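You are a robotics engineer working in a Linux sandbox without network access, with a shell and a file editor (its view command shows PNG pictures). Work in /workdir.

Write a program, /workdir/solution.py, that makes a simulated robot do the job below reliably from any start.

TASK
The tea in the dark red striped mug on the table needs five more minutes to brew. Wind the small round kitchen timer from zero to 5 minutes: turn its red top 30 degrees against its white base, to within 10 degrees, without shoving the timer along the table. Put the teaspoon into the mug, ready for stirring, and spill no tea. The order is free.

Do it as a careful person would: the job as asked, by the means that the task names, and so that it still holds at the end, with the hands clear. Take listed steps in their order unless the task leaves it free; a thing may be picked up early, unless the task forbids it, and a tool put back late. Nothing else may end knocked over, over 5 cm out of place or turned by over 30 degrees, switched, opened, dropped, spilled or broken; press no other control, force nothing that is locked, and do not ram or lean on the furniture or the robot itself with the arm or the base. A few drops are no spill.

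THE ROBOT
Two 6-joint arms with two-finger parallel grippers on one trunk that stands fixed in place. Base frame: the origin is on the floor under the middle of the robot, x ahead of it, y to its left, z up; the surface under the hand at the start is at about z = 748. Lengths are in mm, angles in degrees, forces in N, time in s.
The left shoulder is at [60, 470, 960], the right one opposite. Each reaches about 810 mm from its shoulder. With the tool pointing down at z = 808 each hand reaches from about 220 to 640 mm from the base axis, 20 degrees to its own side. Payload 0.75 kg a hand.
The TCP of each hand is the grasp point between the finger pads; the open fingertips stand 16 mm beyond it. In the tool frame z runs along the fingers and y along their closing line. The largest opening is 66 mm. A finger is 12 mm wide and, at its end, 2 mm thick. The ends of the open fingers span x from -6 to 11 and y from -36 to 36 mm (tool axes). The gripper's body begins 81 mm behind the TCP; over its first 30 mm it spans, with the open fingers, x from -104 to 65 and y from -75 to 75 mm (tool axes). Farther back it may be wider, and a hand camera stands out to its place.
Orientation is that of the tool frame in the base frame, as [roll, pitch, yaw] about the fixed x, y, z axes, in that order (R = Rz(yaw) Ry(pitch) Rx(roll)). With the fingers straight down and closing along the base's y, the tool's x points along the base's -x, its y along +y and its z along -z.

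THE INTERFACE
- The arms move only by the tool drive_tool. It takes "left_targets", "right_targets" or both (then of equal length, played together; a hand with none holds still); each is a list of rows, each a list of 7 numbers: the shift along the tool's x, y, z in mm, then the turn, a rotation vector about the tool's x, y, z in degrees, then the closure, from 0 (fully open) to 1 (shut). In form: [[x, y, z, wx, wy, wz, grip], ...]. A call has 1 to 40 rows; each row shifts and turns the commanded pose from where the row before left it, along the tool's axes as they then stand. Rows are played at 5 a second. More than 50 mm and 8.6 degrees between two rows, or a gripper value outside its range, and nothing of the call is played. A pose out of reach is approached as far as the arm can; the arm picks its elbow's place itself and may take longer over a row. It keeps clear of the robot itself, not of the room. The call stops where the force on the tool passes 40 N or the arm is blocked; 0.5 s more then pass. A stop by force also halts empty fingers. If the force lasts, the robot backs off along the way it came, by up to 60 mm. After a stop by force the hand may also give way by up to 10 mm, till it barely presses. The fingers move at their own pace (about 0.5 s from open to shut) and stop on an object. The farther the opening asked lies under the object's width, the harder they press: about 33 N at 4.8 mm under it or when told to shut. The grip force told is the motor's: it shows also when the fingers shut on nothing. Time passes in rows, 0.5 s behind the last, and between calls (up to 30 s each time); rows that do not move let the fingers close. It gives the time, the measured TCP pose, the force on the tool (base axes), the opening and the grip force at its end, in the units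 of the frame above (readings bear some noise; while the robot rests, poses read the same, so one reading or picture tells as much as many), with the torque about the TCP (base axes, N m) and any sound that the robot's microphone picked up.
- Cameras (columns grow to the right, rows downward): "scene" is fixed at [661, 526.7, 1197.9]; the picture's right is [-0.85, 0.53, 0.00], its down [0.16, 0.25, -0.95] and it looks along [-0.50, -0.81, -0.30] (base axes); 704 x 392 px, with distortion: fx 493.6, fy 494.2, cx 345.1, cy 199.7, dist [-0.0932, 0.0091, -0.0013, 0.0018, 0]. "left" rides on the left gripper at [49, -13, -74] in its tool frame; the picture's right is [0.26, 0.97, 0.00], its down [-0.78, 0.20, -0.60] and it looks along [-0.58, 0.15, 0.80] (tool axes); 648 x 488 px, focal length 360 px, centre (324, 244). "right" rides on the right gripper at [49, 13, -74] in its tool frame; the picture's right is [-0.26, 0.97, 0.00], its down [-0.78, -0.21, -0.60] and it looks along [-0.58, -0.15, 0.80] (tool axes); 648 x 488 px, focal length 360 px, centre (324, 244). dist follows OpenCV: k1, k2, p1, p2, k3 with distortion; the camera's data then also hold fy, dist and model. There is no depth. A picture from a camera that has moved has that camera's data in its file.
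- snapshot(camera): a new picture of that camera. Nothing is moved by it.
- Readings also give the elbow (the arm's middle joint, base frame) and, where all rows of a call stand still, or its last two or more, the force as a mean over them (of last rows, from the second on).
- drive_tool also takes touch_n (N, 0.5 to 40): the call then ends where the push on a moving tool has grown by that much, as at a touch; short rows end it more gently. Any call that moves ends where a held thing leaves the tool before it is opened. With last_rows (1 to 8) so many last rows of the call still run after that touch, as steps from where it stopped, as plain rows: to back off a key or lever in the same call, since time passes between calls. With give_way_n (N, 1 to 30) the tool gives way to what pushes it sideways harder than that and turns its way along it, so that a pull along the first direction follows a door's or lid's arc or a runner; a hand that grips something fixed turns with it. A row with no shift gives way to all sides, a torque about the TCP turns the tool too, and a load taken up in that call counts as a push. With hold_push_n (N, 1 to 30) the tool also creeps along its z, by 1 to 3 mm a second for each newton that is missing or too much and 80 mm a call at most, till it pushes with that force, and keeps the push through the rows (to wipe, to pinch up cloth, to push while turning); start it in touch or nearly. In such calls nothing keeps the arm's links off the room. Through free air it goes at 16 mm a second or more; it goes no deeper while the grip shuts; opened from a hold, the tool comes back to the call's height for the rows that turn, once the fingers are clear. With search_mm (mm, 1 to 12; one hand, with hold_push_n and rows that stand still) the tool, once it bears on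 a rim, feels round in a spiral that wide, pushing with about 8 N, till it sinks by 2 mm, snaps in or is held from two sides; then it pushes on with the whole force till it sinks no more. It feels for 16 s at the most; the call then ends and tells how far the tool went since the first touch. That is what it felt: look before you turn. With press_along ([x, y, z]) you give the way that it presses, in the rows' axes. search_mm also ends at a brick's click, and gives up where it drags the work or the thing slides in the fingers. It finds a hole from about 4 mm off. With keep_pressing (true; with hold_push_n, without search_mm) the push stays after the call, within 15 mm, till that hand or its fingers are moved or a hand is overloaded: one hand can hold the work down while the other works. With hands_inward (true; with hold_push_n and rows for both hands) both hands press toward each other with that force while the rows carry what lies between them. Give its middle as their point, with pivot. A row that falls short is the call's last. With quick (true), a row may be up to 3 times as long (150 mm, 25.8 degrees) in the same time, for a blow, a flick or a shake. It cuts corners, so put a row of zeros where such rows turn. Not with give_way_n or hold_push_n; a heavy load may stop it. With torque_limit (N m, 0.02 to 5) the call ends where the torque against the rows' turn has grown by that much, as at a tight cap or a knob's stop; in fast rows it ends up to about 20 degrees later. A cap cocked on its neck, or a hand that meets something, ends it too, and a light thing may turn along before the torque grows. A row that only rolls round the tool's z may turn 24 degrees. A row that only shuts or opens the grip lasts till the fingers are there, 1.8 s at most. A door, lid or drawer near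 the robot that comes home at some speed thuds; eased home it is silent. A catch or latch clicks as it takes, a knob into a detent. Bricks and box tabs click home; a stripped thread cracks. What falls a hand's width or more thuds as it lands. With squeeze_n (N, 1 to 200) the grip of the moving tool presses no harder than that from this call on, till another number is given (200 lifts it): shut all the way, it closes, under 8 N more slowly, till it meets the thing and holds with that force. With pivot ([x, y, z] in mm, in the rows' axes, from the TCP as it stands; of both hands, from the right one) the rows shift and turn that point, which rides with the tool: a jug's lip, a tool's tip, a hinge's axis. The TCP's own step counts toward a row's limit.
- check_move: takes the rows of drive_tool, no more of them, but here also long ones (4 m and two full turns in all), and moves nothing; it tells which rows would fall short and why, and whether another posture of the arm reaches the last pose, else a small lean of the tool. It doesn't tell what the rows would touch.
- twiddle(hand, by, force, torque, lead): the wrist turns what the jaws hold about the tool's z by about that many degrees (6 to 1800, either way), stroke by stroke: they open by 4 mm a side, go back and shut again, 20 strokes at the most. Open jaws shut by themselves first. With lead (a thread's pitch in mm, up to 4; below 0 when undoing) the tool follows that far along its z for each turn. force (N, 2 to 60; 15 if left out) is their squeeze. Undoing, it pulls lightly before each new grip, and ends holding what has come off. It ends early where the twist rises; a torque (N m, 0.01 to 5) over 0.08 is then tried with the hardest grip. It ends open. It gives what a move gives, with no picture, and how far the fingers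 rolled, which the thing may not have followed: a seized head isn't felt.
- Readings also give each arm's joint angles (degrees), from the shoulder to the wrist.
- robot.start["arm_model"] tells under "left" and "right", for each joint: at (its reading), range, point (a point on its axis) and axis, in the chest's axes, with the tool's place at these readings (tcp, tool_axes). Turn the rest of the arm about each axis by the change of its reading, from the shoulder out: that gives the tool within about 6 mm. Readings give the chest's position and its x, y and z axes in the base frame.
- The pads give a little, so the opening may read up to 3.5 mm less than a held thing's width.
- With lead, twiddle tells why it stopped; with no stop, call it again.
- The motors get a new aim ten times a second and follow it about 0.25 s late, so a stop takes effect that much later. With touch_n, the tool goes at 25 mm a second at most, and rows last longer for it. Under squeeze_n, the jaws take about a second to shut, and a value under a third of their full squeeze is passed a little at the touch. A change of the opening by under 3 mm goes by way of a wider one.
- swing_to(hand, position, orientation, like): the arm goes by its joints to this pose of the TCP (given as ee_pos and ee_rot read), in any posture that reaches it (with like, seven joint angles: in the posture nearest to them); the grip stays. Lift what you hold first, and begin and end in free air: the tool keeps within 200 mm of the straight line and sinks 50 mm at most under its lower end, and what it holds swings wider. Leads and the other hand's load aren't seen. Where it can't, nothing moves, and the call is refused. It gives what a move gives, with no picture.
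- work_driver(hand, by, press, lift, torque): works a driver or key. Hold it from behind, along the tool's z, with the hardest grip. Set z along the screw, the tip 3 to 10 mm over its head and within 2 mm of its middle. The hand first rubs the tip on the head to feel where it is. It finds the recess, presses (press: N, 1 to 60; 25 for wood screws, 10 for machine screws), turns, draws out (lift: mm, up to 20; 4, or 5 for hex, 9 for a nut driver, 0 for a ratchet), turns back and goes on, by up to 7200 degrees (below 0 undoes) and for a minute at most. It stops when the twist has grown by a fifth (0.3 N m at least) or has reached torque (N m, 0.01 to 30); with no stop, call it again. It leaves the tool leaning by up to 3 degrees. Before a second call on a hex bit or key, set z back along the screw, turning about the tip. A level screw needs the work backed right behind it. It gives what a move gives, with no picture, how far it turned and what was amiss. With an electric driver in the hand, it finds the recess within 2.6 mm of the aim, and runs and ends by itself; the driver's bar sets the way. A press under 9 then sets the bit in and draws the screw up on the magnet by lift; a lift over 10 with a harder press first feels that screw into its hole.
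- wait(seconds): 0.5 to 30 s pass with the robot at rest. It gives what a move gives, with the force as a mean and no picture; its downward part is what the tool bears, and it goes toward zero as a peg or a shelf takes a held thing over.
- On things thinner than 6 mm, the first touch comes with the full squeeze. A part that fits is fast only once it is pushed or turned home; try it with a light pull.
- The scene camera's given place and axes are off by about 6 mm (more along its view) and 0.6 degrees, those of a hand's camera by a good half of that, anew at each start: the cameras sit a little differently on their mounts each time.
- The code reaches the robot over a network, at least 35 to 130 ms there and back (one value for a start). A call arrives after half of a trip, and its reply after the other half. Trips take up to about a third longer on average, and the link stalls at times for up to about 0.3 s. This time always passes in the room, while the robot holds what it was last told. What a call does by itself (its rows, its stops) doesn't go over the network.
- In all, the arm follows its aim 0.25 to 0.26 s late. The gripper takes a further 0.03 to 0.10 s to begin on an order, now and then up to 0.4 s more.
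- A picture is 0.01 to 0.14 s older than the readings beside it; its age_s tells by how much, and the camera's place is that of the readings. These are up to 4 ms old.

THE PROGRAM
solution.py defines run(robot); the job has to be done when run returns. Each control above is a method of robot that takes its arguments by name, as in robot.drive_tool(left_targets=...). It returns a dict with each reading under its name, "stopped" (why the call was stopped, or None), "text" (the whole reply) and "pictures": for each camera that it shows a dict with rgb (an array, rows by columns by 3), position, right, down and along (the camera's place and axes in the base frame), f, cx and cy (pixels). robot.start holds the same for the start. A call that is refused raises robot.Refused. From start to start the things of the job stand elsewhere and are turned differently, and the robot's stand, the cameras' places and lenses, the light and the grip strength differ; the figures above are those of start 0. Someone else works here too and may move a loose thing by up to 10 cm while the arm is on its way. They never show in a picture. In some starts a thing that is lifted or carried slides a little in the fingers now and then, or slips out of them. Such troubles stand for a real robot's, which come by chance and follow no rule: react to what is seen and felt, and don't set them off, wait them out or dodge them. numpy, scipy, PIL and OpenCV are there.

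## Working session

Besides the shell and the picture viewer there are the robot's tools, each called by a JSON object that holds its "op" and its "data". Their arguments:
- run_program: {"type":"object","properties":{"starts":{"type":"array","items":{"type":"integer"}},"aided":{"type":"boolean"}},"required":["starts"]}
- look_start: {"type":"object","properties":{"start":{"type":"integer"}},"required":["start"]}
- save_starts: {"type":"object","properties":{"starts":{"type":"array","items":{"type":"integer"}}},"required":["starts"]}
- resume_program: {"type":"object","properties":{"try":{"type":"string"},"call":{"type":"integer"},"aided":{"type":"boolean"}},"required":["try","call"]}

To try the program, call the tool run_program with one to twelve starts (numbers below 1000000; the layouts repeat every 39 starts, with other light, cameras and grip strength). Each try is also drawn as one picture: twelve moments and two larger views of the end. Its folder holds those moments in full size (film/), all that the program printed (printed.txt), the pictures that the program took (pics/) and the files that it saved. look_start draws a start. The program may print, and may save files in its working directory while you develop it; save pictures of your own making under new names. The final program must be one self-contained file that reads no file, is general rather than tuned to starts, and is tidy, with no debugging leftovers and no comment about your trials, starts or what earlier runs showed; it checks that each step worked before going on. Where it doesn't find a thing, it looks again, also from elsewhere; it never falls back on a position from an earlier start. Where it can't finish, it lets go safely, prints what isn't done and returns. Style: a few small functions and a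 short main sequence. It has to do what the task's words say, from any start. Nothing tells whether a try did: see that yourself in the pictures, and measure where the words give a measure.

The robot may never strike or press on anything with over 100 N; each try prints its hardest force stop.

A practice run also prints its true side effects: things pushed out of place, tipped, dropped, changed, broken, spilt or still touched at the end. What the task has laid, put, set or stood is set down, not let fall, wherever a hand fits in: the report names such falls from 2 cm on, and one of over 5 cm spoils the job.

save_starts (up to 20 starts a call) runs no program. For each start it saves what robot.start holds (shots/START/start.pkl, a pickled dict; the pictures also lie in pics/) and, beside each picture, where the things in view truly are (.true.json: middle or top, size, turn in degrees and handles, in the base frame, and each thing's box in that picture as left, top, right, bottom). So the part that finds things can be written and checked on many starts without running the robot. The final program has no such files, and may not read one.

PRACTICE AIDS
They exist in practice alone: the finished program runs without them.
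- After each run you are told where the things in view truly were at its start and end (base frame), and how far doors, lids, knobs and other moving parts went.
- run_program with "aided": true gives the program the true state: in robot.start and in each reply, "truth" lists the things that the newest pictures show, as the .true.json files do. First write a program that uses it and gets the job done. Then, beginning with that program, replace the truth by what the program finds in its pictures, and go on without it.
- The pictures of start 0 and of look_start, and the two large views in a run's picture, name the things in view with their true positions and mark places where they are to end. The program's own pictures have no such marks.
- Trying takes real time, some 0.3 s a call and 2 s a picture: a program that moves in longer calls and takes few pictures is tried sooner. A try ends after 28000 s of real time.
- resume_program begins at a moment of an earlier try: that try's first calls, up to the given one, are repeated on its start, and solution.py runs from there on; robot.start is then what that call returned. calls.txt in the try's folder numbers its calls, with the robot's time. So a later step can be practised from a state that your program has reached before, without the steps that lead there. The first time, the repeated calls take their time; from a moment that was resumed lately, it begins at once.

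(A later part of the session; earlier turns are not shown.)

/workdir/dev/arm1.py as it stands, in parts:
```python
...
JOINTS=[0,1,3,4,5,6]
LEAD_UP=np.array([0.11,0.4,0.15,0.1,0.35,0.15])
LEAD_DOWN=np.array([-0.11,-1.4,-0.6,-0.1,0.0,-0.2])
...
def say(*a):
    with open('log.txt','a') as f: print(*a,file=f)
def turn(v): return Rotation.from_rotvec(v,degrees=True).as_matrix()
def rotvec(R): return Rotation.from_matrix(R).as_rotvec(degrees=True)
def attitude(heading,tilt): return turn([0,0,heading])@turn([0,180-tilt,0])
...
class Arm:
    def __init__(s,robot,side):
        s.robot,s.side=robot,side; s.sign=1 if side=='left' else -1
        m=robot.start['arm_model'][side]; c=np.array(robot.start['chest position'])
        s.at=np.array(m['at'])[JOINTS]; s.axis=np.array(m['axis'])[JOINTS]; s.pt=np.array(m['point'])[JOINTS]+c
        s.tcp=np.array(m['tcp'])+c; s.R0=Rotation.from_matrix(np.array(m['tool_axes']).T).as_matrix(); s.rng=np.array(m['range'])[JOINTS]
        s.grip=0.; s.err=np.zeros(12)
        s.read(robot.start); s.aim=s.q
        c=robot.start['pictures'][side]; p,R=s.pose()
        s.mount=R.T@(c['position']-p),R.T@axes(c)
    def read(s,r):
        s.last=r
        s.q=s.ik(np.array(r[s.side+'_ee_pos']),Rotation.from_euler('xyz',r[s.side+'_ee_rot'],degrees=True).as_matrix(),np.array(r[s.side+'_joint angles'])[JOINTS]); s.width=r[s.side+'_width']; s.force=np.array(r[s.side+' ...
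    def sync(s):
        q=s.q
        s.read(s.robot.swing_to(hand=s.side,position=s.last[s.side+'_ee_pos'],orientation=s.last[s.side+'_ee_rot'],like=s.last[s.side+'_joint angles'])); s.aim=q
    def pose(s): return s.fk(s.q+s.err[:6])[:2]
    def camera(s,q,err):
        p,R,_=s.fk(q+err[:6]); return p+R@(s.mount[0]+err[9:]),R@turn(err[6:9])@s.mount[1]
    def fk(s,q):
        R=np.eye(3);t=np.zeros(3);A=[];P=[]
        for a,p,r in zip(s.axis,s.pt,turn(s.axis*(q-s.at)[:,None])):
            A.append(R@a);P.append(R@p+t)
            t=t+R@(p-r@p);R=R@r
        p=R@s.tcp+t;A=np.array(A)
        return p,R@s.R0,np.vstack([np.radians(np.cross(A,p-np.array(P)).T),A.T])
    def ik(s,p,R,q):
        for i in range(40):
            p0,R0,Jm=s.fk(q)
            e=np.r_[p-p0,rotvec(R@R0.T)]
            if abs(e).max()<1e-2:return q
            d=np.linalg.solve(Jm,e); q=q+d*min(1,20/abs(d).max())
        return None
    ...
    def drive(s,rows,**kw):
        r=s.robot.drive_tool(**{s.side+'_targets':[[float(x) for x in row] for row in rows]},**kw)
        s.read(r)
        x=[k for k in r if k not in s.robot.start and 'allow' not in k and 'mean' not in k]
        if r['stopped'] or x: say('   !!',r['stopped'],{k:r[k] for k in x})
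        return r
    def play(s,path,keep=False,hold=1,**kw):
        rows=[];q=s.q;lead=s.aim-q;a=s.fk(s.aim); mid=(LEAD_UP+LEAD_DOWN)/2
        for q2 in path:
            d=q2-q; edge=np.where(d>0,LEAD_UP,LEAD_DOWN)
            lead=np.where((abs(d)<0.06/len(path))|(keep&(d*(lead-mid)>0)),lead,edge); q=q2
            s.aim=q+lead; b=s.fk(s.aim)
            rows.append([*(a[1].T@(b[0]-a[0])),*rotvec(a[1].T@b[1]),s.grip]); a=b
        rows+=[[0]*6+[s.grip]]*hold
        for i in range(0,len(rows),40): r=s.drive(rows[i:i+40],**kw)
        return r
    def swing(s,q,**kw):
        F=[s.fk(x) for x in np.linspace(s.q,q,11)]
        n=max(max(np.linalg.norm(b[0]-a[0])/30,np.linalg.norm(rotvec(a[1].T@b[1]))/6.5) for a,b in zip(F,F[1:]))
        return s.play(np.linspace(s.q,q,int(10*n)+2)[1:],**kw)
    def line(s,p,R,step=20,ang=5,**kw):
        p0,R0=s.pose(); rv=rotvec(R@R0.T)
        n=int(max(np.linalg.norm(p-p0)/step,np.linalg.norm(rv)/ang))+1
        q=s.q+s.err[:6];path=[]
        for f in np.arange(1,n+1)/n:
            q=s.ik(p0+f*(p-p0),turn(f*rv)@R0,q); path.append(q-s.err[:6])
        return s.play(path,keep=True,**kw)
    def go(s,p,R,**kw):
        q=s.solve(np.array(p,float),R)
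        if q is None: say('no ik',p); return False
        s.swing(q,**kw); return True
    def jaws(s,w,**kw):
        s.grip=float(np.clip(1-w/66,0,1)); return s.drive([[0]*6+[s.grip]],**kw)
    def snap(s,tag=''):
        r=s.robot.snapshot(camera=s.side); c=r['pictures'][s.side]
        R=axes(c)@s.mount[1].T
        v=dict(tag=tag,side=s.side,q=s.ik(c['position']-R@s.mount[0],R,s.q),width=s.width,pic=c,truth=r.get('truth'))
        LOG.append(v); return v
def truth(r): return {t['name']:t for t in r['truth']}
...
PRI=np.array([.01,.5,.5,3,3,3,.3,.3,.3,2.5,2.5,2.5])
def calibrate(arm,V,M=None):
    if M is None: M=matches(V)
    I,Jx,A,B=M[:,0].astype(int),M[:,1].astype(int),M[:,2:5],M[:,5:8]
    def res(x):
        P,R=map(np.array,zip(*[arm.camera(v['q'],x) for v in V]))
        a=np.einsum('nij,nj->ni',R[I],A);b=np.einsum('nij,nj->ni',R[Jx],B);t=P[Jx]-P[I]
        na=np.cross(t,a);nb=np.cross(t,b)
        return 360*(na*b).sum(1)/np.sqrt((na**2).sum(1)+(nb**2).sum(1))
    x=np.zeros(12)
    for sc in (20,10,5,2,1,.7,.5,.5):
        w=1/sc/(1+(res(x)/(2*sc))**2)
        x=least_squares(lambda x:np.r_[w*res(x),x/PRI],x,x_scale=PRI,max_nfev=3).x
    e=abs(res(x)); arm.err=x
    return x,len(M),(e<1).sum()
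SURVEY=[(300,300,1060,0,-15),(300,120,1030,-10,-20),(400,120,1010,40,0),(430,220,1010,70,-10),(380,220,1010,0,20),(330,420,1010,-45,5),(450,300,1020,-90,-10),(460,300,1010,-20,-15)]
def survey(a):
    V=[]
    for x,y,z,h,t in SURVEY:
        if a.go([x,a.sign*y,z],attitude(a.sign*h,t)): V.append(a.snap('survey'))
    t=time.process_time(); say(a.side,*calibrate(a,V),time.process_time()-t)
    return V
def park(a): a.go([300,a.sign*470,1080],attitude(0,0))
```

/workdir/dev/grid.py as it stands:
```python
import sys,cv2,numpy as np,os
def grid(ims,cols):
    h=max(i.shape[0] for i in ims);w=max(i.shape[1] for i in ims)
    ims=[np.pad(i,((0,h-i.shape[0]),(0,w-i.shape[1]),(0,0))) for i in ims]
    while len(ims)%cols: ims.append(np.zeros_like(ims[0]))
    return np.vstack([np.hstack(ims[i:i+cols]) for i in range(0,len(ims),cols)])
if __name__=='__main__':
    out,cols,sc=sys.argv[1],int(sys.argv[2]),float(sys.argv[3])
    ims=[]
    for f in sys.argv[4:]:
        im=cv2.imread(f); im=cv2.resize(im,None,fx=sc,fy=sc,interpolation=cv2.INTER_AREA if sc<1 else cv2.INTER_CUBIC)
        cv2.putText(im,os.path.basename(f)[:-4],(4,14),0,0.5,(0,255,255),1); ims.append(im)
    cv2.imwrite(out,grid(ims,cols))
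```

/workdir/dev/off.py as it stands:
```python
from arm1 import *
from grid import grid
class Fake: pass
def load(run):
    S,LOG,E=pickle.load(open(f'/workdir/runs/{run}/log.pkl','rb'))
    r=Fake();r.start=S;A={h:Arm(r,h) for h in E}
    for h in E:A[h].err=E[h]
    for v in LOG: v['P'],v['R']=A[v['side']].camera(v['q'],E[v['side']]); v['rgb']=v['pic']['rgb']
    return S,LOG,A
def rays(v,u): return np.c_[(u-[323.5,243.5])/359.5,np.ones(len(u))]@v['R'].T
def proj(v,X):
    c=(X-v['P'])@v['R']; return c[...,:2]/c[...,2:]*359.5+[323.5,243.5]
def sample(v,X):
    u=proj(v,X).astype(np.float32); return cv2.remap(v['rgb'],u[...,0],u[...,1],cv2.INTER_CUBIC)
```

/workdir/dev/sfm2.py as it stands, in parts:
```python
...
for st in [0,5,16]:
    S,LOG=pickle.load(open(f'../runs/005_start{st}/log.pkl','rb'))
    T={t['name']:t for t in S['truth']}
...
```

View /workdir/dev/g.png

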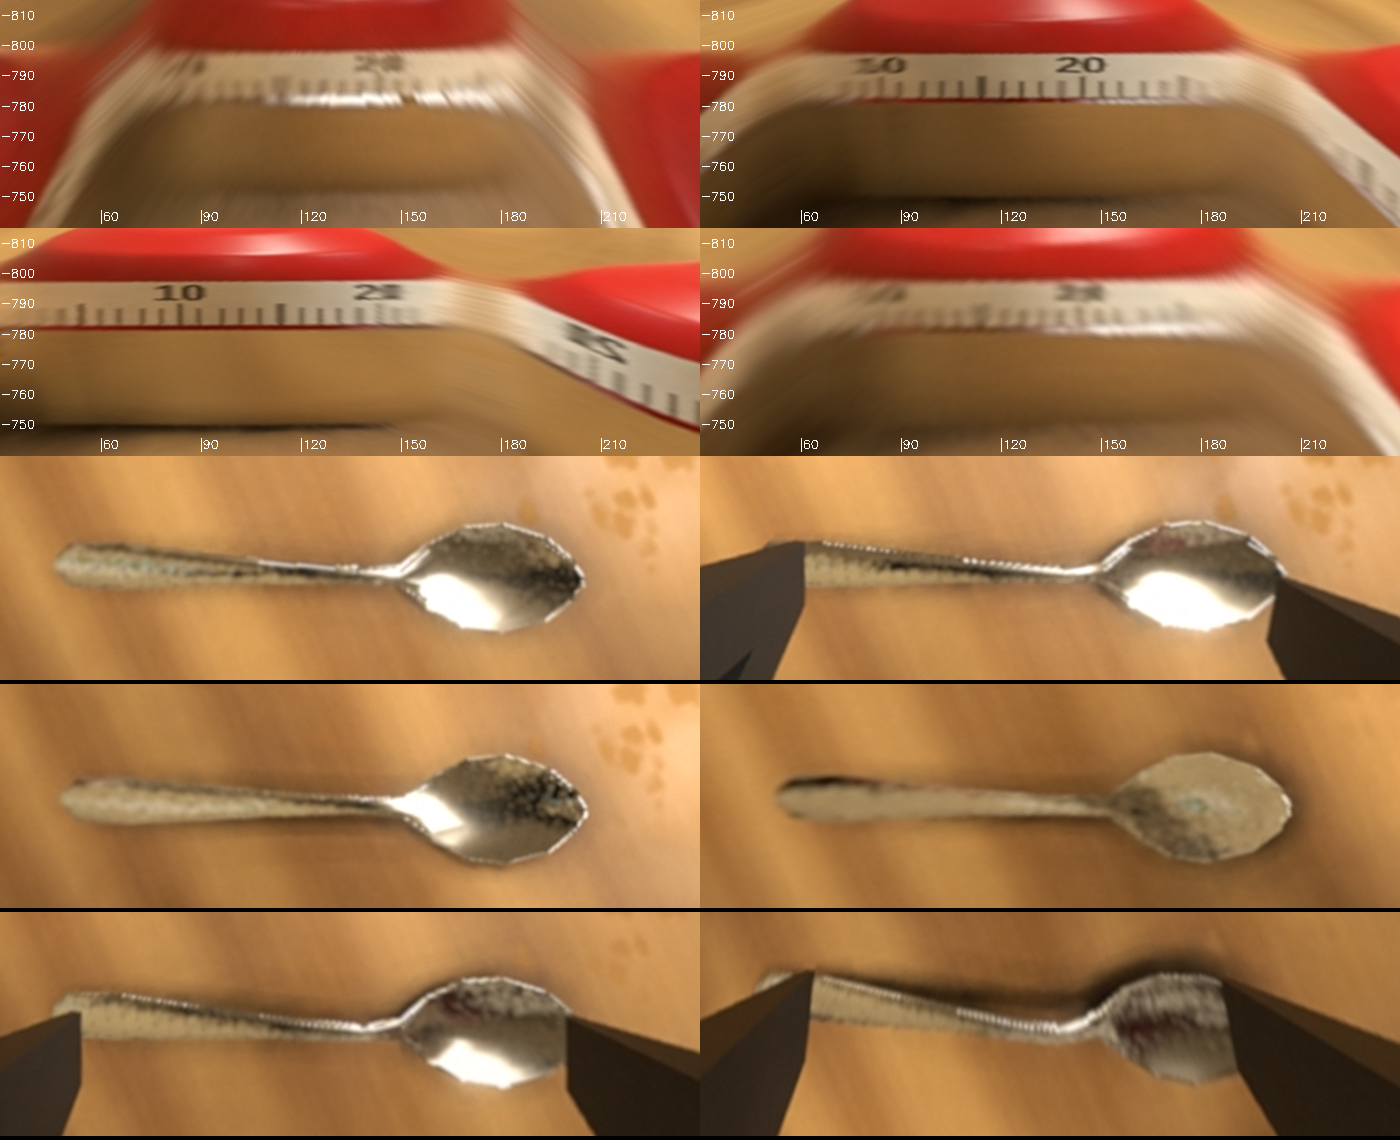

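```bash
cd /workdir/dev; cat > tips.py <<'E'
from off import *
E={(0,'right'):[0,-0.05,-0.28,4.13,-1.96,-1.79,0.07,-0.12,0.03,2.53,-2.49,-2.61],(0,'left'):[0,0.25,-0.22,0.35,1.88,-0.4,-0.01,0.02,-0.03,2.49,1.46,1.82],
(5,'right'):[0,-0.35,0.06,0.01,-1.73,-3.04,-0.08,-0.1,-0.03,0.71,-0.77,-0.53],(5,'left'):[0,0.03,-0.54,3.11,1.14,1.98,0.34,0.02,0.01,1.01,-2.37,0.73],
(16,'right'):[0,-0.28,0.01,4.82,-1.11,-2.92,-0.04,-0.12,-0.08,0.23,2.7,-0.73],(16,'left'):[0,-0.15,0.47,1.77,-1.35,2.87,0.11,-0.32,-0.05,3.28,-0.01,-6.07]}
ims=[]
for (st,h),e in E.items():
    S,LOG=pickle.load(open(f'../runs/005_start{st}/log.pkl','rb')); r=Fake();r.start=S;a=Arm(r,h);e=np.array(e)
    V=[v for v in LOG if v['side']==h][:8]
    G=np.median([v['pic']['rgb'][...,0] for v in V],0).astype(np.float32)
    v=dict(P=a.mount[0]+e[9:],R=turn(e[6:9])@a.mount[1],rgb=G)
    for sg in(-1,1):
        x,y=np.meshgrid(np.arange(-12,14,.1),sg*np.arange(26,44,.1))
        im=sample(v,np.stack([x,y,16+0*x],-1)); im=cv2.cvtColor(im.clip(0,255).astype(np.uint8),cv2.COLOR_GRAY2BGR)
        cv2.line(im,(0,70),(260,70),(0,0,255));cv2.line(im,(120,0),(120,180),(0,0,255));cv2.line(im,(180,0),(180,180),(0,255,0))
        cv2.putText(im,f'{st}{h}{sg}',(0,12),0,.5,(0,255,255));ims.append(im)
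cv2.imwrite('g.png',grid(ims,4))
E
python3 tips.py
```

```text
(no output)
```

View /workdir/dev/g.png

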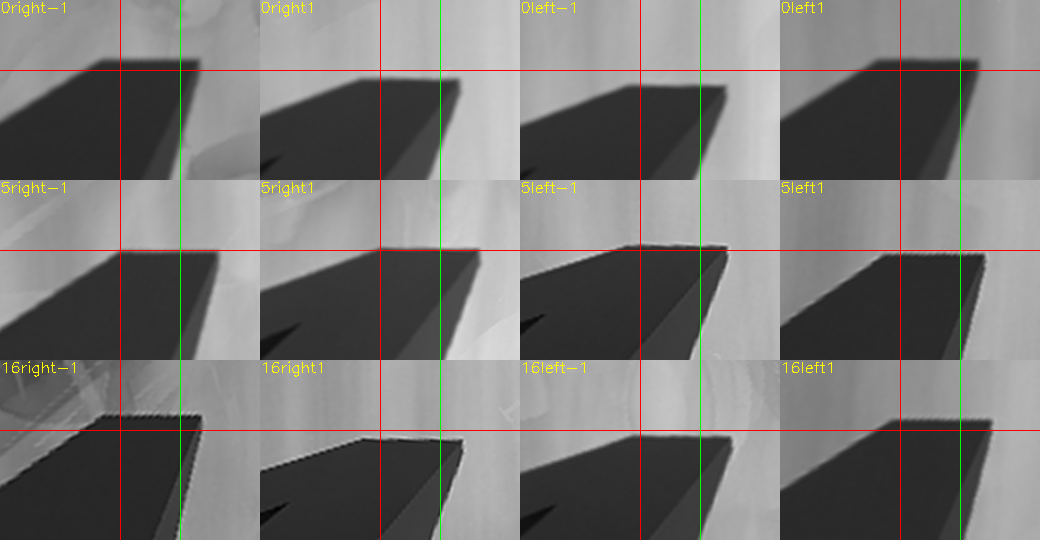

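```bash
cd /workdir; python3 - <<'E'
s=open('dev/arm1.py').read()
s=s.replace('''    x=np.zeros(12)
    for sc in''','''    red=np.median([v['pic']['rgb'][...,0] for v in V],0).astype(np.uint8)
    own=dict(P=arm.mount[0],R=arm.mount[1],rgb=red); tips=[]
    for sg in(-1,1):
        X=np.stack(np.meshgrid(np.arange(-8,24,.1),sg*np.arange(18,48,.1),[16.]),-1)[:,:,0]
        dark=cv2.threshold(sample(own,X),0,1,cv2.THRESH_BINARY_INV|cv2.THRESH_OTSU)[1]>0
        c=X[dark][np.argmax(X[dark]@[1,-sg,0])]; tips.append(proj(own,c))
    def tipres(x): return (proj(dict(P=arm.mount[0]+x[9:],R=turn(x[6:9])@arm.mount[1]),np.array([[8.2,-33.2,16],[8.2,33.2,16]]))-tips).ravel()
    x=np.zeros(12)
    for sc in''').replace("np.r_[w*res(x),x/PRI]","np.r_[w*res(x),tipres(x)*3,x/PRI]").replace("return x,len(M),(e<1).sum()","return x,len(M),(e<1).sum(),tipres(x)")
s=s.replace("        LOG.append(v); return v","        v['P'],v['R']=s.camera(v['q'],s.err); v['rgb']=c['rgb']; LOG.append(v); return v")
s=s.replace("    return V\n","    for v in V: v['P'],v['R']=a.camera(v['q'],a.err)\n    return V\n")
s+='''
def rays(v,u): return np.c_[(u-[323.5,243.5])/359.5,np.ones(len(u))]@v['R'].T
def proj(v,X):
    c=(X-v['P'])@v['R']; return c[...,:2]/c[...,2:]*359.5+[323.5,243.5]
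def sample(v,X):
    u=proj(v,X).astype(np.float32); return cv2.remap(v['rgb'],u[...,0],u[...,1],cv2.INTER_CUBIC)
def at(P,d,z): return P+d*((z-P[2])/d[:,2])[:,None]
DOME=[(30.6,0),(28.1,6.3),(23.9,8.6),(19.4,10.5)]
def find_dial(v):
    im=v['rgb'].astype(float); m=((im[...,0]>2.0*im[...,1])&(im[...,0]>70)).astype(np.uint8)
    m=cv2.morphologyEx(m,cv2.MORPH_OPEN,np.ones((3,3)))
    best=None
    for cn in cv2.findContours(m,cv2.RETR_EXTERNAL,cv2.CHAIN_APPROX_NONE)[0]:
        if len(cn)<80: continue
        d=rays(v,cn[:,0].astype(float));W=at(v['P'],d,800)
        if not 45<np.ptp(W,axis=0).max()<85: continue
        f=lambda x:np.min([np.linalg.norm(at(v['P'],d,x[2]+z)[:,:2]-x[:2],axis=1)-r for r,z in DOME],0)
        x=least_squares(f,W.mean(0),loss='cauchy',f_scale=.4).x; sc=np.mean(abs(f(x))<.8)
        if sc>.6 and abs(x[2]-797.5)<15 and (best is None or sc>best[0]): best=sc,x
    return best and best[1]
'''
open('dev/arm1.py','w').write(s)
E
cat > dev/t1.py <<'E'
def run(robot):
  try:
    T=truth(robot.start)
    L,R=Arm(robot,'left'),Arm(robot,'right')
    L.sync();R.sync()
    d=np.array(T['dial']['centre']); a,o=(L,R) if d[1]>0 else (R,L)
    park(o); V=survey(a); say([find_dial(v) for v in V])
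    rad=d-a.pt[0]; h=np.degrees(np.arctan2(rad[1],rad[0])); G=np.array([3,0,9.])
    tilt=np.degrees(np.arcsin(max(0,(np.hypot(*rad[:2])-570)/245)))
    say('tilt',tilt,h)
    def tr(tag):
        t=truth(a.last); p,A=a.pose()
        say(tag,'G-d',p+A@G-d,'w',a.width,'F',a.force,a.last[a.side+'_torque'],'lead',a.aim-a.q,'dial',t['dial']['now'],t['dial']['centre'],t.get('kitchen timer',{}).get('yaw'),t.get('kitchen timer',{}).get('tilt'),'t',a.last['clock'])
    def band():
        A=attitude(h,max(20,tilt)); a.go(d+[0,0,45]-A@G-40*turn([0,0,h])[:,0],A); return a.snap('band')
    a.go(d+[0,0,130]-40*turn([0,0,h])[:,0],attitude(h,max(20,tilt)))
    d=find_dial(band()); say('dial',d)
    A=attitude(h+15,tilt)
    a.line(d+[0,0,45]-A@G,A)
    a.line(d+[0,0,32]-A@G,A); d=find_dial(a.snap('hover')); say('dial',d); tr('hover')
    for z in [22,16,9,3,-3]:
        a.line(d+[0,0,z]-A@G,A,step=4,hold=0); tr(f'z{z}')
        if z in(16,-3): say('dial',find_dial(a.snap('down')))
    a.jaws(0,squeeze_n=15); tr('shut'); a.snap('shut')
    p,A=a.pose(); c=p+A@G
    for k in range(1,4):
        B=turn([0,0,-10*k])@A; a.line(c-B@G,B,ang=2.5,hold=0); tr(f'turn{k}')
    a.snap('turned')
    a.jaws(66); tr('open')
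    a.line(c+[0,0,50]-B@G,B,step=8); tr('up')
    say('dial',find_dial(band())); tr('end')
    a.read(robot.wait(seconds=30)); a.snap('late'); a.read(robot.wait(seconds=1)); tr('late')
  finally:
    pickle.dump((robot.start,LOG,{'left':L.err,'right':R.err}),open('log.pkl','wb'))
E
cat dev/arm1.py dev/t1.py > solution.py
```

```text
(no output)
```

{"op": "run_program", "data": {"starts": [5,3], "aided": true}}

```text
start 5: the program ran to its end; ended at 81 s after 45 calls; force stops 0; side effects: none; picture: runs/008_start5/film.png
truly, at the start (base frame, mm): dial middle [394.0, 98.0, 796.0], turned to 0.0 degrees (shut 0.0, open 355.0); teaspoon middle [388.0, -147.0, 752.0], turned -9.0 degrees; red mug middle [519.0, -191.0, 796.0], turned -84.0 degrees; kitchen timer middle [394.0, 98.0, 765.0], turned -102.0 degrees; orange juice bottle middle [300.0, 376.0, 847.0], turned -90.0 degrees; bread bin lid middle [634.0, 250.0, 864.0], turned to -0.0 degrees (shut 0.0, open 78.0); kitchen scale tare button middle [644.0, -125.0, 767.0], slid to -0.0 (shut 0.0, open 2.0)
truly, at the end (base frame, mm): dial middle [394.0, 98.0, 796.0], turned to 23.2 degrees (shut 0.0, open 355.0); teaspoon middle [388.0, -147.0, 752.0], turned -9.0 degrees; red mug middle [519.0, -191.0, 796.0], turned -84.0 degrees; kitchen timer middle [394.0, 98.0, 765.0], turned -105.0 degrees; orange juice bottle middle [300.0, 376.0, 847.0], turned -90.0 degrees; lid middle [300.0, 376.0, 941.0], turned -90.0 degrees; bread bin lid middle [634.0, 250.0, 864.0], turned to -0.0 degrees (shut 0.0, open 78.0); kitchen scale tare button middle [644.0, -125.0, 767.0], slid to -0.0 (shut 0.0, open 2.0); bread bin middle [701.0, 250.0, 840.0], turned -90.0 degrees; kitchen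 scale middle [730.0, -70.0, 757.0], turned -90.0 degrees
truly, parts that move: dial turns from 0 (shut) to 355 (open) degrees: 0 at the start, 0 to 26.9 on the way, 23.2 at the end; bread bin lid turns from 0 (shut) to 78 (open) degrees: -0 at the start, -0 to -0 on the way, -0 at the end; kitchen scale tare button slides from 0 (shut) to 2 (open) mm: -0 at the start, -0 to -0 on the way, -0 at the end

start 3: the program crashed; ended at 32 s after 22 calls; force stops 0; side effects: none; picture: runs/008_start3/film.png
truly, at the start (base frame, mm): dial middle [556.0, 70.0, 796.0], turned to 0.0 degrees (shut 0.0, open 355.0); teaspoon middle [329.0, -145.0, 752.0], turned -8.0 degrees; red mug middle [534.0, -261.0, 796.0], turned 77.0 degrees; lid middle [350.0, 303.0, 941.0], turned -90.0 degrees; orange juice bottle middle [350.0, 303.0, 847.0], turned -90.0 degrees; kitchen timer middle [556.0, 70.0, 765.0], turned -103.0 degrees
truly, at the end (base frame, mm): dial middle [556.0, 70.0, 796.0], turned to 0.0 degrees (shut 0.0, open 355.0); teaspoon middle [329.0, -145.0, 752.0], turned -8.0 degrees; red mug middle [534.0, -261.0, 796.0], turned 77.0 degrees; kitchen timer middle [556.0, 70.0, 765.0], turned -103.0 degrees; bread bin lid middle [685.0, 250.0, 864.0], turned to -0.0 degrees (shut 0.0, open 78.0); orange juice bottle middle [350.0, 303.0, 847.0], turned -90.0 degrees; lid middle [350.0, 303.0, 941.0], turned -90.0 degrees; kitchen scale tare button middle [694.0, -125.0, 767.0], slid to -0.0 (shut 0.0, open 2.0); bread bin middle [751.0, 250.0, 840.0], turned -90.0 degrees; kitchen scale middle [780.0, -70.0, 757.0], turned -90.0 degrees; satsuma middle [722.0, -290.0, 783.0], turned -8.0 degrees; apple middle [794.0, -252.0,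 788.0], turned 33.0 degrees
truly, parts that move: dial turns from 0 (shut) to 355 (open) degrees: 0 at the start, 0 to 0 on the way, 0 at the end; bread bin lid turns from 0 (shut) to 78 (open) degrees: -0 at the start, -0 to -0 on the way, -0 at the end; kitchen scale tare button slides from 0 (shut) to 2 (open) mm: -0 at the start, -0 to -0 on the way, -0 at the end
Traceback (most recent call last):
  File "solution.py", line 175, in run
    a.line(d+[0,0,45]-A@G,A)
           ~^~~~~~~~~
TypeError: unsupported operand type(s) for +: 'NoneType' and 'list'
```

```bash
cd /workdir; cat runs/008_start*/log.txt
```

```text
left [-0.   -0.2  -0.31  1.66  1.7  -4.55 -0.07  0.11 -0.18 -3.14  2.31  4.27] 1118 620 [-0.56 -0.   -0.28 -0.  ] 1.246292538
[None, None, None, None, None, array([555.83,  55.69, 793.61]), array([549.51,  63.88, 798.14]), None]
tilt 15.936887356954 -38.878852441283044
dial None
left [-0.   -0.36 -0.63  3.1   1.22  1.77  0.34  0.01 -0.24  0.72 -2.97  0.59] 705 387 [-0.26 -0.09  0.44 -0.04] 0.92207824
[None, array([388.91,  90.46, 798.93]), array([387.57,  90.6 , 799.38]), None, None, None, array([387.01,  87.72, 797.95]), array([387.42,  89.88, 800.42])]
tilt 0.0 -48.080065027649006
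dial [387.02  90.35 802.34]
dial [387.42  90.27 802.87]
hover G-d [-3.2   1.32 27.57] w 65.8 F [-5.2  6.9  2.4] [-0.11, -0.24, 0.0] lead [-0.02 -0.48 -0.04  0.11 -0.25 -0.08] dial 0.0 [394.0, 98.0, 796.0] -102.0 0 t 33.7
z22 G-d [-0.16 -1.33 23.5 ] w 65.8 F [ 1.7 -1.5  4.5] [0.18, 0.3, 0.1] lead [-0.08 -0.42  0.16 -0.24 -0.36  0.  ] dial 0.0 [394.0, 98.0, 796.0] -102.0 0 t 34.8
z16 G-d [-0.4  -0.25 16.85] w 65.8 F [ 1.5 -3.7  4.4] [0.18, 0.3, 0.11] lead [-0.1  -0.15 -0.15 -0.32 -0.06  0.05] dial 0.0 [394.0, 98.0, 796.0] -102.0 0 t 35.8
dial [387.39  90.18 802.81]
z9 G-d [-0.86  2.35  5.64] w 65.8 F [-11.8  12.3   2.4] [-0.31, -0.12, 0.02] lead [-0.09 -0.53 -0.17 -0.07 -0.39  0.15] dial 0.0 [394.0, 98.0, 796.0] -102.0 0 t 36.9
z3 G-d [-1.17  2.32 -3.26] w 65.8 F [-4.4  6.3  4.1] [0.33, 0.14, -0.09] lead [-0.1  -0.37 -0.08  0.32 -0.66 -0.09] dial 0.0 [394.0, 98.0, 796.0] -102.0 0 t 37.7
z-3 G-d [ 0.59 -0.87 -4.1 ] w 65.8 F [ 9.1 -9.6 -0.6] [0.35, 0.17, 0.02] lead [-0.13 -1.68  0.21  0.37 -0.65 -0.42] dial 0.0 [394.0, 98.0, 796.0] -102.0 0 t 38.5
dial [387.25  90.14 802.65]
shut G-d [ 0.44 -1.11 -4.19] w 61.0 F [ 11.  -13.2   0.5] [0.46, 0.28, 0.09] lead [-0.1  -1.54 -0.07  0.2  -0.26 -0.33] dial 0.1 [394.0, 98.0, 796.0] -102.0 0 t 39.6
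turn1 G-d [ 0.37 -1.26 -4.17] w 61.0 F [-2.5  2.4 -1.9] [0.31, 0.14, -0.02] lead [-0.04 -1.43 -0.8  -0.02  0.01 -0.15] dial 8.2 [394.0, 98.0, 796.0] -103.0 0 t 41.1
turn2 G-d [ 0.48 -1.19 -4.25] w 61.0 F [-8.7 10.4  6.9] [-0.18, -0.33, 0.07] lead [ 0.17  0.32 -0.66 -0.18  0.21 -0.08] dial 17.5 [394.0, 98.0, 796.0] -104.0 0 t 42.5
turn3 G-d [ 0.03 -1.23 -4.19] w 61.0 F [ 11.6 -12.6   0.2] [-0.01, -0.19, 0.07] lead [ 0.07 -1.42  0.18 -0.03 -0.09 -0.21] dial 26.9 [394.0, 98.0, 796.0] -105.0 0 t 44.1
open G-d [-0.62 -0.51 -4.26] w 66.1 F [ 5.6 -6.6 -0.9] [-0.15, -0.14, 0.0] lead [ 0.07 -1.46  0.24 -0.05 -0.42 -0.09] dial 26.8 [394.0, 98.0, 796.0] -105.0 0 t 45.2
up G-d [-2.59  2.33 36.15] w 66.1 F [-1.8  0.1 -9.4] [-0.19, -0.32, -0.05] lead [-0.11 -2.4  -0.89  0.08  0.07  0.19] dial 26.6 [394.0, 98.0, 796.0] -105.0 0 t 47.4
dial [387.07  90.16 802.29]
end G-d [-29.21  31.97  38.35] w 66.1 F [ 10.5 -10.1  -4.9] [0.18, 0.28, 0.07] lead [-0.05 -2.14  0.12  0.29 -0.48 -0.17] dial 26.4 [394.0, 98.0, 796.0] -105.0 0 t 49.0
late G-d [-30.03  31.47  42.24] w 66.1 F [ 2.9 -3.9 -2.3] [-0.03, 0.06, 0.0] lead [-0.2  -1.44 -0.27  0.42 -0.19 -0.25] dial 23.2 [394.0, 98.0, 796.0] -105.0 0 t 81.4
```

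```bash
cd /workdir; python3 dev/grid.py dev/g.png 3 0.7 $(ls runs/008_start3/pics/*left.png | tail -1) $(ls runs/008_start5/pics/*left.png | tail -5 | sed -n '1p;3p')
python3 - <<'E'
s=open('dev/arm1.py').read()
a=s.index("    def play(");b=s.index("    def swing(")
s=s[:a]+'''    def play(s,path,hold=1,free=True,**kw):
        rows=[];q0=q=s.q;a=s.fk(s.aim); lead=s.aim-q
        for q2 in path:
            d=q2-q; q=q2
            lead=lead+np.clip(np.where(d>0,*s.edges)-lead,-5*abs(d),5*abs(d))
            lead=np.clip(lead,s.edges[1]-.3,s.edges[0]+.3)
            s.aim=q+lead; b=s.fk(s.aim)
            rows.append([*(a[1].T@(b[0]-a[0])),*rotvec(a[1].T@b[1]),s.grip]); a=b
        rows+=[[0]*6+[s.grip]]*hold
        for i in range(0,len(rows),40): r=s.drive(rows[i:i+40],**kw)
        if free:
            for k,sg in enumerate((1,-1)):
                m=(sg*d>0.05)&(sg*(s.q-q0)>.15)
                s.edges[k]+=m*.5*(np.clip(s.aim-s.q,EDGES[k]-.7,EDGES[k]+.7)-s.edges[k])
            with open('leads.txt','a') as f: print(s.sign,len(path),*np.round(np.r_[s.q,d,s.q-q0,s.aim-s.q],2),file=f)
        return r
'''+s[b:]
s=s.replace("keep=True,","")
a=s.index("LEAD_UP=");b=s.index("LOG=[]")
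s=s[:a]+"EDGES=np.array([[.11,-.3,0,.1,.15,.15],[-.11,-2.2,-.7,-.1,-.2,-.15]])\n"+s[b:]
s=s.replace("s.grip=0.;","s.edges=EDGES.copy(); s.grip=0.;")
a=s.index("def find_dial")
s=s[:a]+'''def find_dial(v,near):
    im=v['rgb'].astype(float); m=((im[...,0]>2.0*im[...,1])&(im[...,0]>70)).astype(np.uint8)
    m=cv2.morphologyEx(m,cv2.MORPH_OPEN,np.ones((3,3)))
    X=np.stack(np.meshgrid(*[np.arange(-160,161,2.)]*2,[0]),-1)[:,:,0]+[*near[:2],801]
    rr=np.hypot(*np.mgrid[-40:41:2,-40:41:2]); k=(rr<29)/(rr<29).sum(); o=(rr>33)&(rr<40)
    sc=cv2.filter2D(sample(dict(v,rgb=m.astype(np.float32)),X),-1,k-o/o.sum())
    if sc.max()<.6: return None
    x=X.reshape(-1,3)[sc.argmax()]-[0,0,3]
    d=rays(v,np.concatenate(cv2.findContours(m,cv2.RETR_LIST,cv2.CHAIN_APPROX_NONE)[0])[:,0].astype(float))
    f=lambda x:np.min([np.linalg.norm(at(v['P'],d,x[2]+z)[:,:2]-x[:2],axis=1)-r for r,z in DOME],0)
    d=d[abs(f(x))<5]
    return least_squares(f,x,loss='cauchy',f_scale=.4).x
'''
open('dev/arm1.py','w').write(s)
t=open('dev/t1.py').read()
t=t.replace("find_dial(v)","find_dial(v,d)").replace("find_dial(band())","find_dial(band(),d)").replace("('hover'))","('hover'),d)").replace("('down'))","('down'),d)")
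a=t.index("    a.jaws(0");b=t.index("  finally")
t=t[:a]+'''    a.jaws(0,squeeze_n=25); tr('shut'); a.snap('shut')
    p,A=a.pose(); c=p+A@G; dn=A.T@[0,0,-1]
    a.drive([[*(dn*3),0,0,0,1]]*3); tr('press')
    for k in range(1,4):
        a.drive([[0,0,0,*(dn*2.5),1]]*4,pivot=G.tolist()); tr(f'turn{k}')
    a.snap('turned')
    a.drive([[*(-dn*3),0,0,0,1]]*3); tr('unpress')
    p,A=a.fk(a.aim)[:2]; B=A@turn(dn*30); a.aim=a.ik(p+A@G-B@G,B,a.aim)
    a.jaws(66); tr('open'); p,B=a.pose()
    a.line(p+[0,0,50],B,step=8); tr('up')
    say('dial',find_dial(band(),d)); tr('end')
'''+t[b:]
t=t.replace("'F',a.force,a.last[a.side+'_torque'],","'F',a.force,")
open('dev/t1.py','w').write(t)
E
cat dev/arm1.py dev/t1.py > solution.py
```

```text
(no output)
```

View /workdir/dev/g.png

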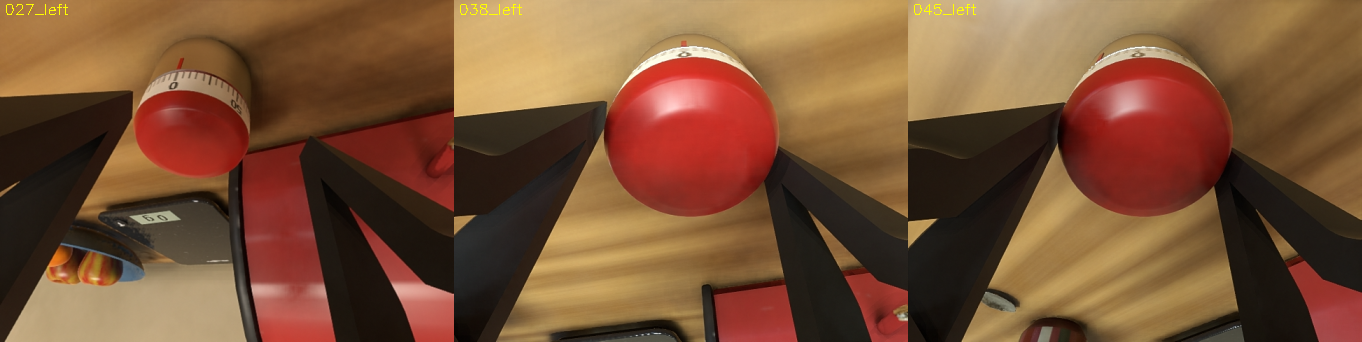

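{"op": "run_program", "data": {"starts": [5,3,8], "aided": true}}

```text
start 5: the program ran to its end; ended at 52 s after 44 calls; force stops 0; side effects: none; picture: runs/009_start5/film.png
truly, at the start (base frame, mm): dial middle [394.0, 98.0, 796.0], turned to 0.0 degrees (shut 0.0, open 355.0); teaspoon middle [388.0, -147.0, 752.0], turned -9.0 degrees; red mug middle [519.0, -191.0, 796.0], turned -84.0 degrees; kitchen timer middle [394.0, 98.0, 765.0], turned -102.0 degrees; orange juice bottle middle [300.0, 376.0, 847.0], turned -90.0 degrees; bread bin lid middle [634.0, 250.0, 864.0], turned to -0.0 degrees (shut 0.0, open 78.0); kitchen scale tare button middle [644.0, -125.0, 767.0], slid to -0.0 (shut 0.0, open 2.0)
truly, at the end (base frame, mm): dial middle [397.0, 95.0, 796.0], turned to 34.5 degrees (shut 0.0, open 355.0); teaspoon middle [388.0, -147.0, 752.0], turned -9.0 degrees; red mug middle [519.0, -191.0, 796.0], turned -84.0 degrees; kitchen timer middle [397.0, 95.0, 765.0], turned -96.0 degrees; orange juice bottle middle [300.0, 376.0, 847.0], turned -90.0 degrees; lid middle [300.0, 376.0, 941.0], turned -90.0 degrees; bread bin lid middle [634.0, 250.0, 864.0], turned to -0.0 degrees (shut 0.0, open 78.0); kitchen scale tare button middle [644.0, -125.0, 767.0], slid to -0.0 (shut 0.0, open 2.0); bread bin middle [701.0, 250.0, 840.0], turned -90.0 degrees; kitchen scale middle [730.0, -70.0, 757.0], turned -90.0 degrees
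truly, parts that move: dial turns from 0 (shut) to 355 (open) degrees: 0 at the start, 0 to 35 on the way, 34.5 at the end; bread bin lid turns from 0 (shut) to 78 (open) degrees: -0 at the start, -0 to -0 on the way, -0 at the end; kitchen scale tare button slides from 0 (shut) to 2 (open) mm: -0 at the start, -0 to -0 on the way, -0 at the end

start 3: the program ran to its end; ended at 53 s after 44 calls; force stops 0; side effects: none; picture: runs/009_start3/film.png
truly, at the start (base frame, mm): dial middle [556.0, 70.0, 796.0], turned to 0.0 degrees (shut 0.0, open 355.0); teaspoon middle [329.0, -145.0, 752.0], turned -8.0 degrees; red mug middle [534.0, -261.0, 796.0], turned 77.0 degrees; lid middle [350.0, 303.0, 941.0], turned -90.0 degrees; orange juice bottle middle [350.0, 303.0, 847.0], turned -90.0 degrees; kitchen timer middle [556.0, 70.0, 765.0], turned -103.0 degrees
truly, at the end (base frame, mm): dial middle [557.0, 68.0, 796.0], turned to 33.7 degrees (shut 0.0, open 355.0); teaspoon middle [329.0, -145.0, 752.0], turned -8.0 degrees; red mug middle [534.0, -261.0, 796.0], turned 77.0 degrees; kitchen timer middle [557.0, 68.0, 765.0], turned -98.0 degrees; bread bin lid middle [685.0, 250.0, 864.0], turned to -0.0 degrees (shut 0.0, open 78.0); orange juice bottle middle [350.0, 303.0, 847.0], turned -90.0 degrees; lid middle [350.0, 303.0, 941.0], turned -90.0 degrees; kitchen scale tare button middle [694.0, -125.0, 767.0], slid to -0.0 (shut 0.0, open 2.0); bread bin middle [751.0, 250.0, 840.0], turned -90.0 degrees; kitchen scale middle [780.0, -70.0, 757.0], turned -90.0 degrees; satsuma middle [722.0, -290.0, 783.0], turned -8.0 degrees; apple middle [794.0, -252.0, 788.0], turned 33.0 degrees
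truly, parts that move: dial turns from 0 (shut) to 355 (open) degrees: 0 at the start, 0 to 34.3 on the way, 33.7 at the end; bread bin lid turns from 0 (shut) to 78 (open) degrees: -0 at the start, -0 to -0 on the way, -0 at the end; kitchen scale tare button slides from 0 (shut) to 2 (open) mm: -0 at the start, -0 to -0 on the way, -0 at the end

start 8: the program ran to its end; ended at 54 s after 44 calls; force stops 0; side effects: none; picture: runs/009_start8/film.png
truly, at the start (base frame, mm): dial middle [513.0, -20.0, 796.0], turned to 0.0 degrees (shut 0.0, open 355.0); teaspoon middle [327.0, -288.0, 752.0], turned -142.0 degrees; red mug middle [499.0, -327.0, 796.0], turned -54.0 degrees; lid middle [300.0, 194.0, 941.0], turned -90.0 degrees; orange juice bottle middle [300.0, 194.0, 847.0], turned -90.0 degrees; kitchen timer middle [513.0, -20.0, 765.0], turned -15.0 degrees; satsuma middle [672.0, -340.0, 783.0], turned -8.0 degrees; bread bin lid middle [635.0, 200.0, 864.0], turned to -0.0 degrees (shut 0.0, open 78.0); apple middle [738.0, -378.0, 788.0], turned 86.0 degrees
truly, at the end (base frame, mm): dial middle [516.0, -21.0, 796.0], turned to 34.1 degrees (shut 0.0, open 355.0); teaspoon middle [327.0, -288.0, 752.0], turned -142.0 degrees; red mug middle [499.0, -327.0, 796.0], turned -54.0 degrees; kitchen timer middle [516.0, -21.0, 765.0], turned -13.0 degrees; kitchen scale middle [730.0, -120.0, 757.0], turned -90.0 degrees; bread bin lid middle [635.0, 200.0, 864.0], turned to -0.0 degrees (shut 0.0, open 78.0); orange juice bottle middle [300.0, 194.0, 847.0], turned -90.0 degrees; lid middle [300.0, 194.0, 941.0], turned -90.0 degrees; bread bin middle [701.0, 200.0, 840.0], turned -90.0 degrees; satsuma middle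 [672.0, -340.0, 783.0], turned -8.0 degrees; apple middle [744.0, -302.0, 788.0], turned 33.0 degrees; fruit bowl middle [720.0, -340.0, 772.0], turned 90.0 degrees; apple middle [738.0, -378.0, 788.0], turned 86.0 degrees
truly, parts that move: dial turns from 0 (shut) to 355 (open) degrees: 0 at the start, 0 to 34.6 on the way, 34.1 at the end; bread bin lid turns from 0 (shut) to 78 (open) degrees: -0 at the start, -0 to -0 on the way, -0 at the end; kitchen scale tare button slides from 0 (shut) to 2 (open) mm: -0 at the start, -0 to -0 on the way, -0 at the end
```

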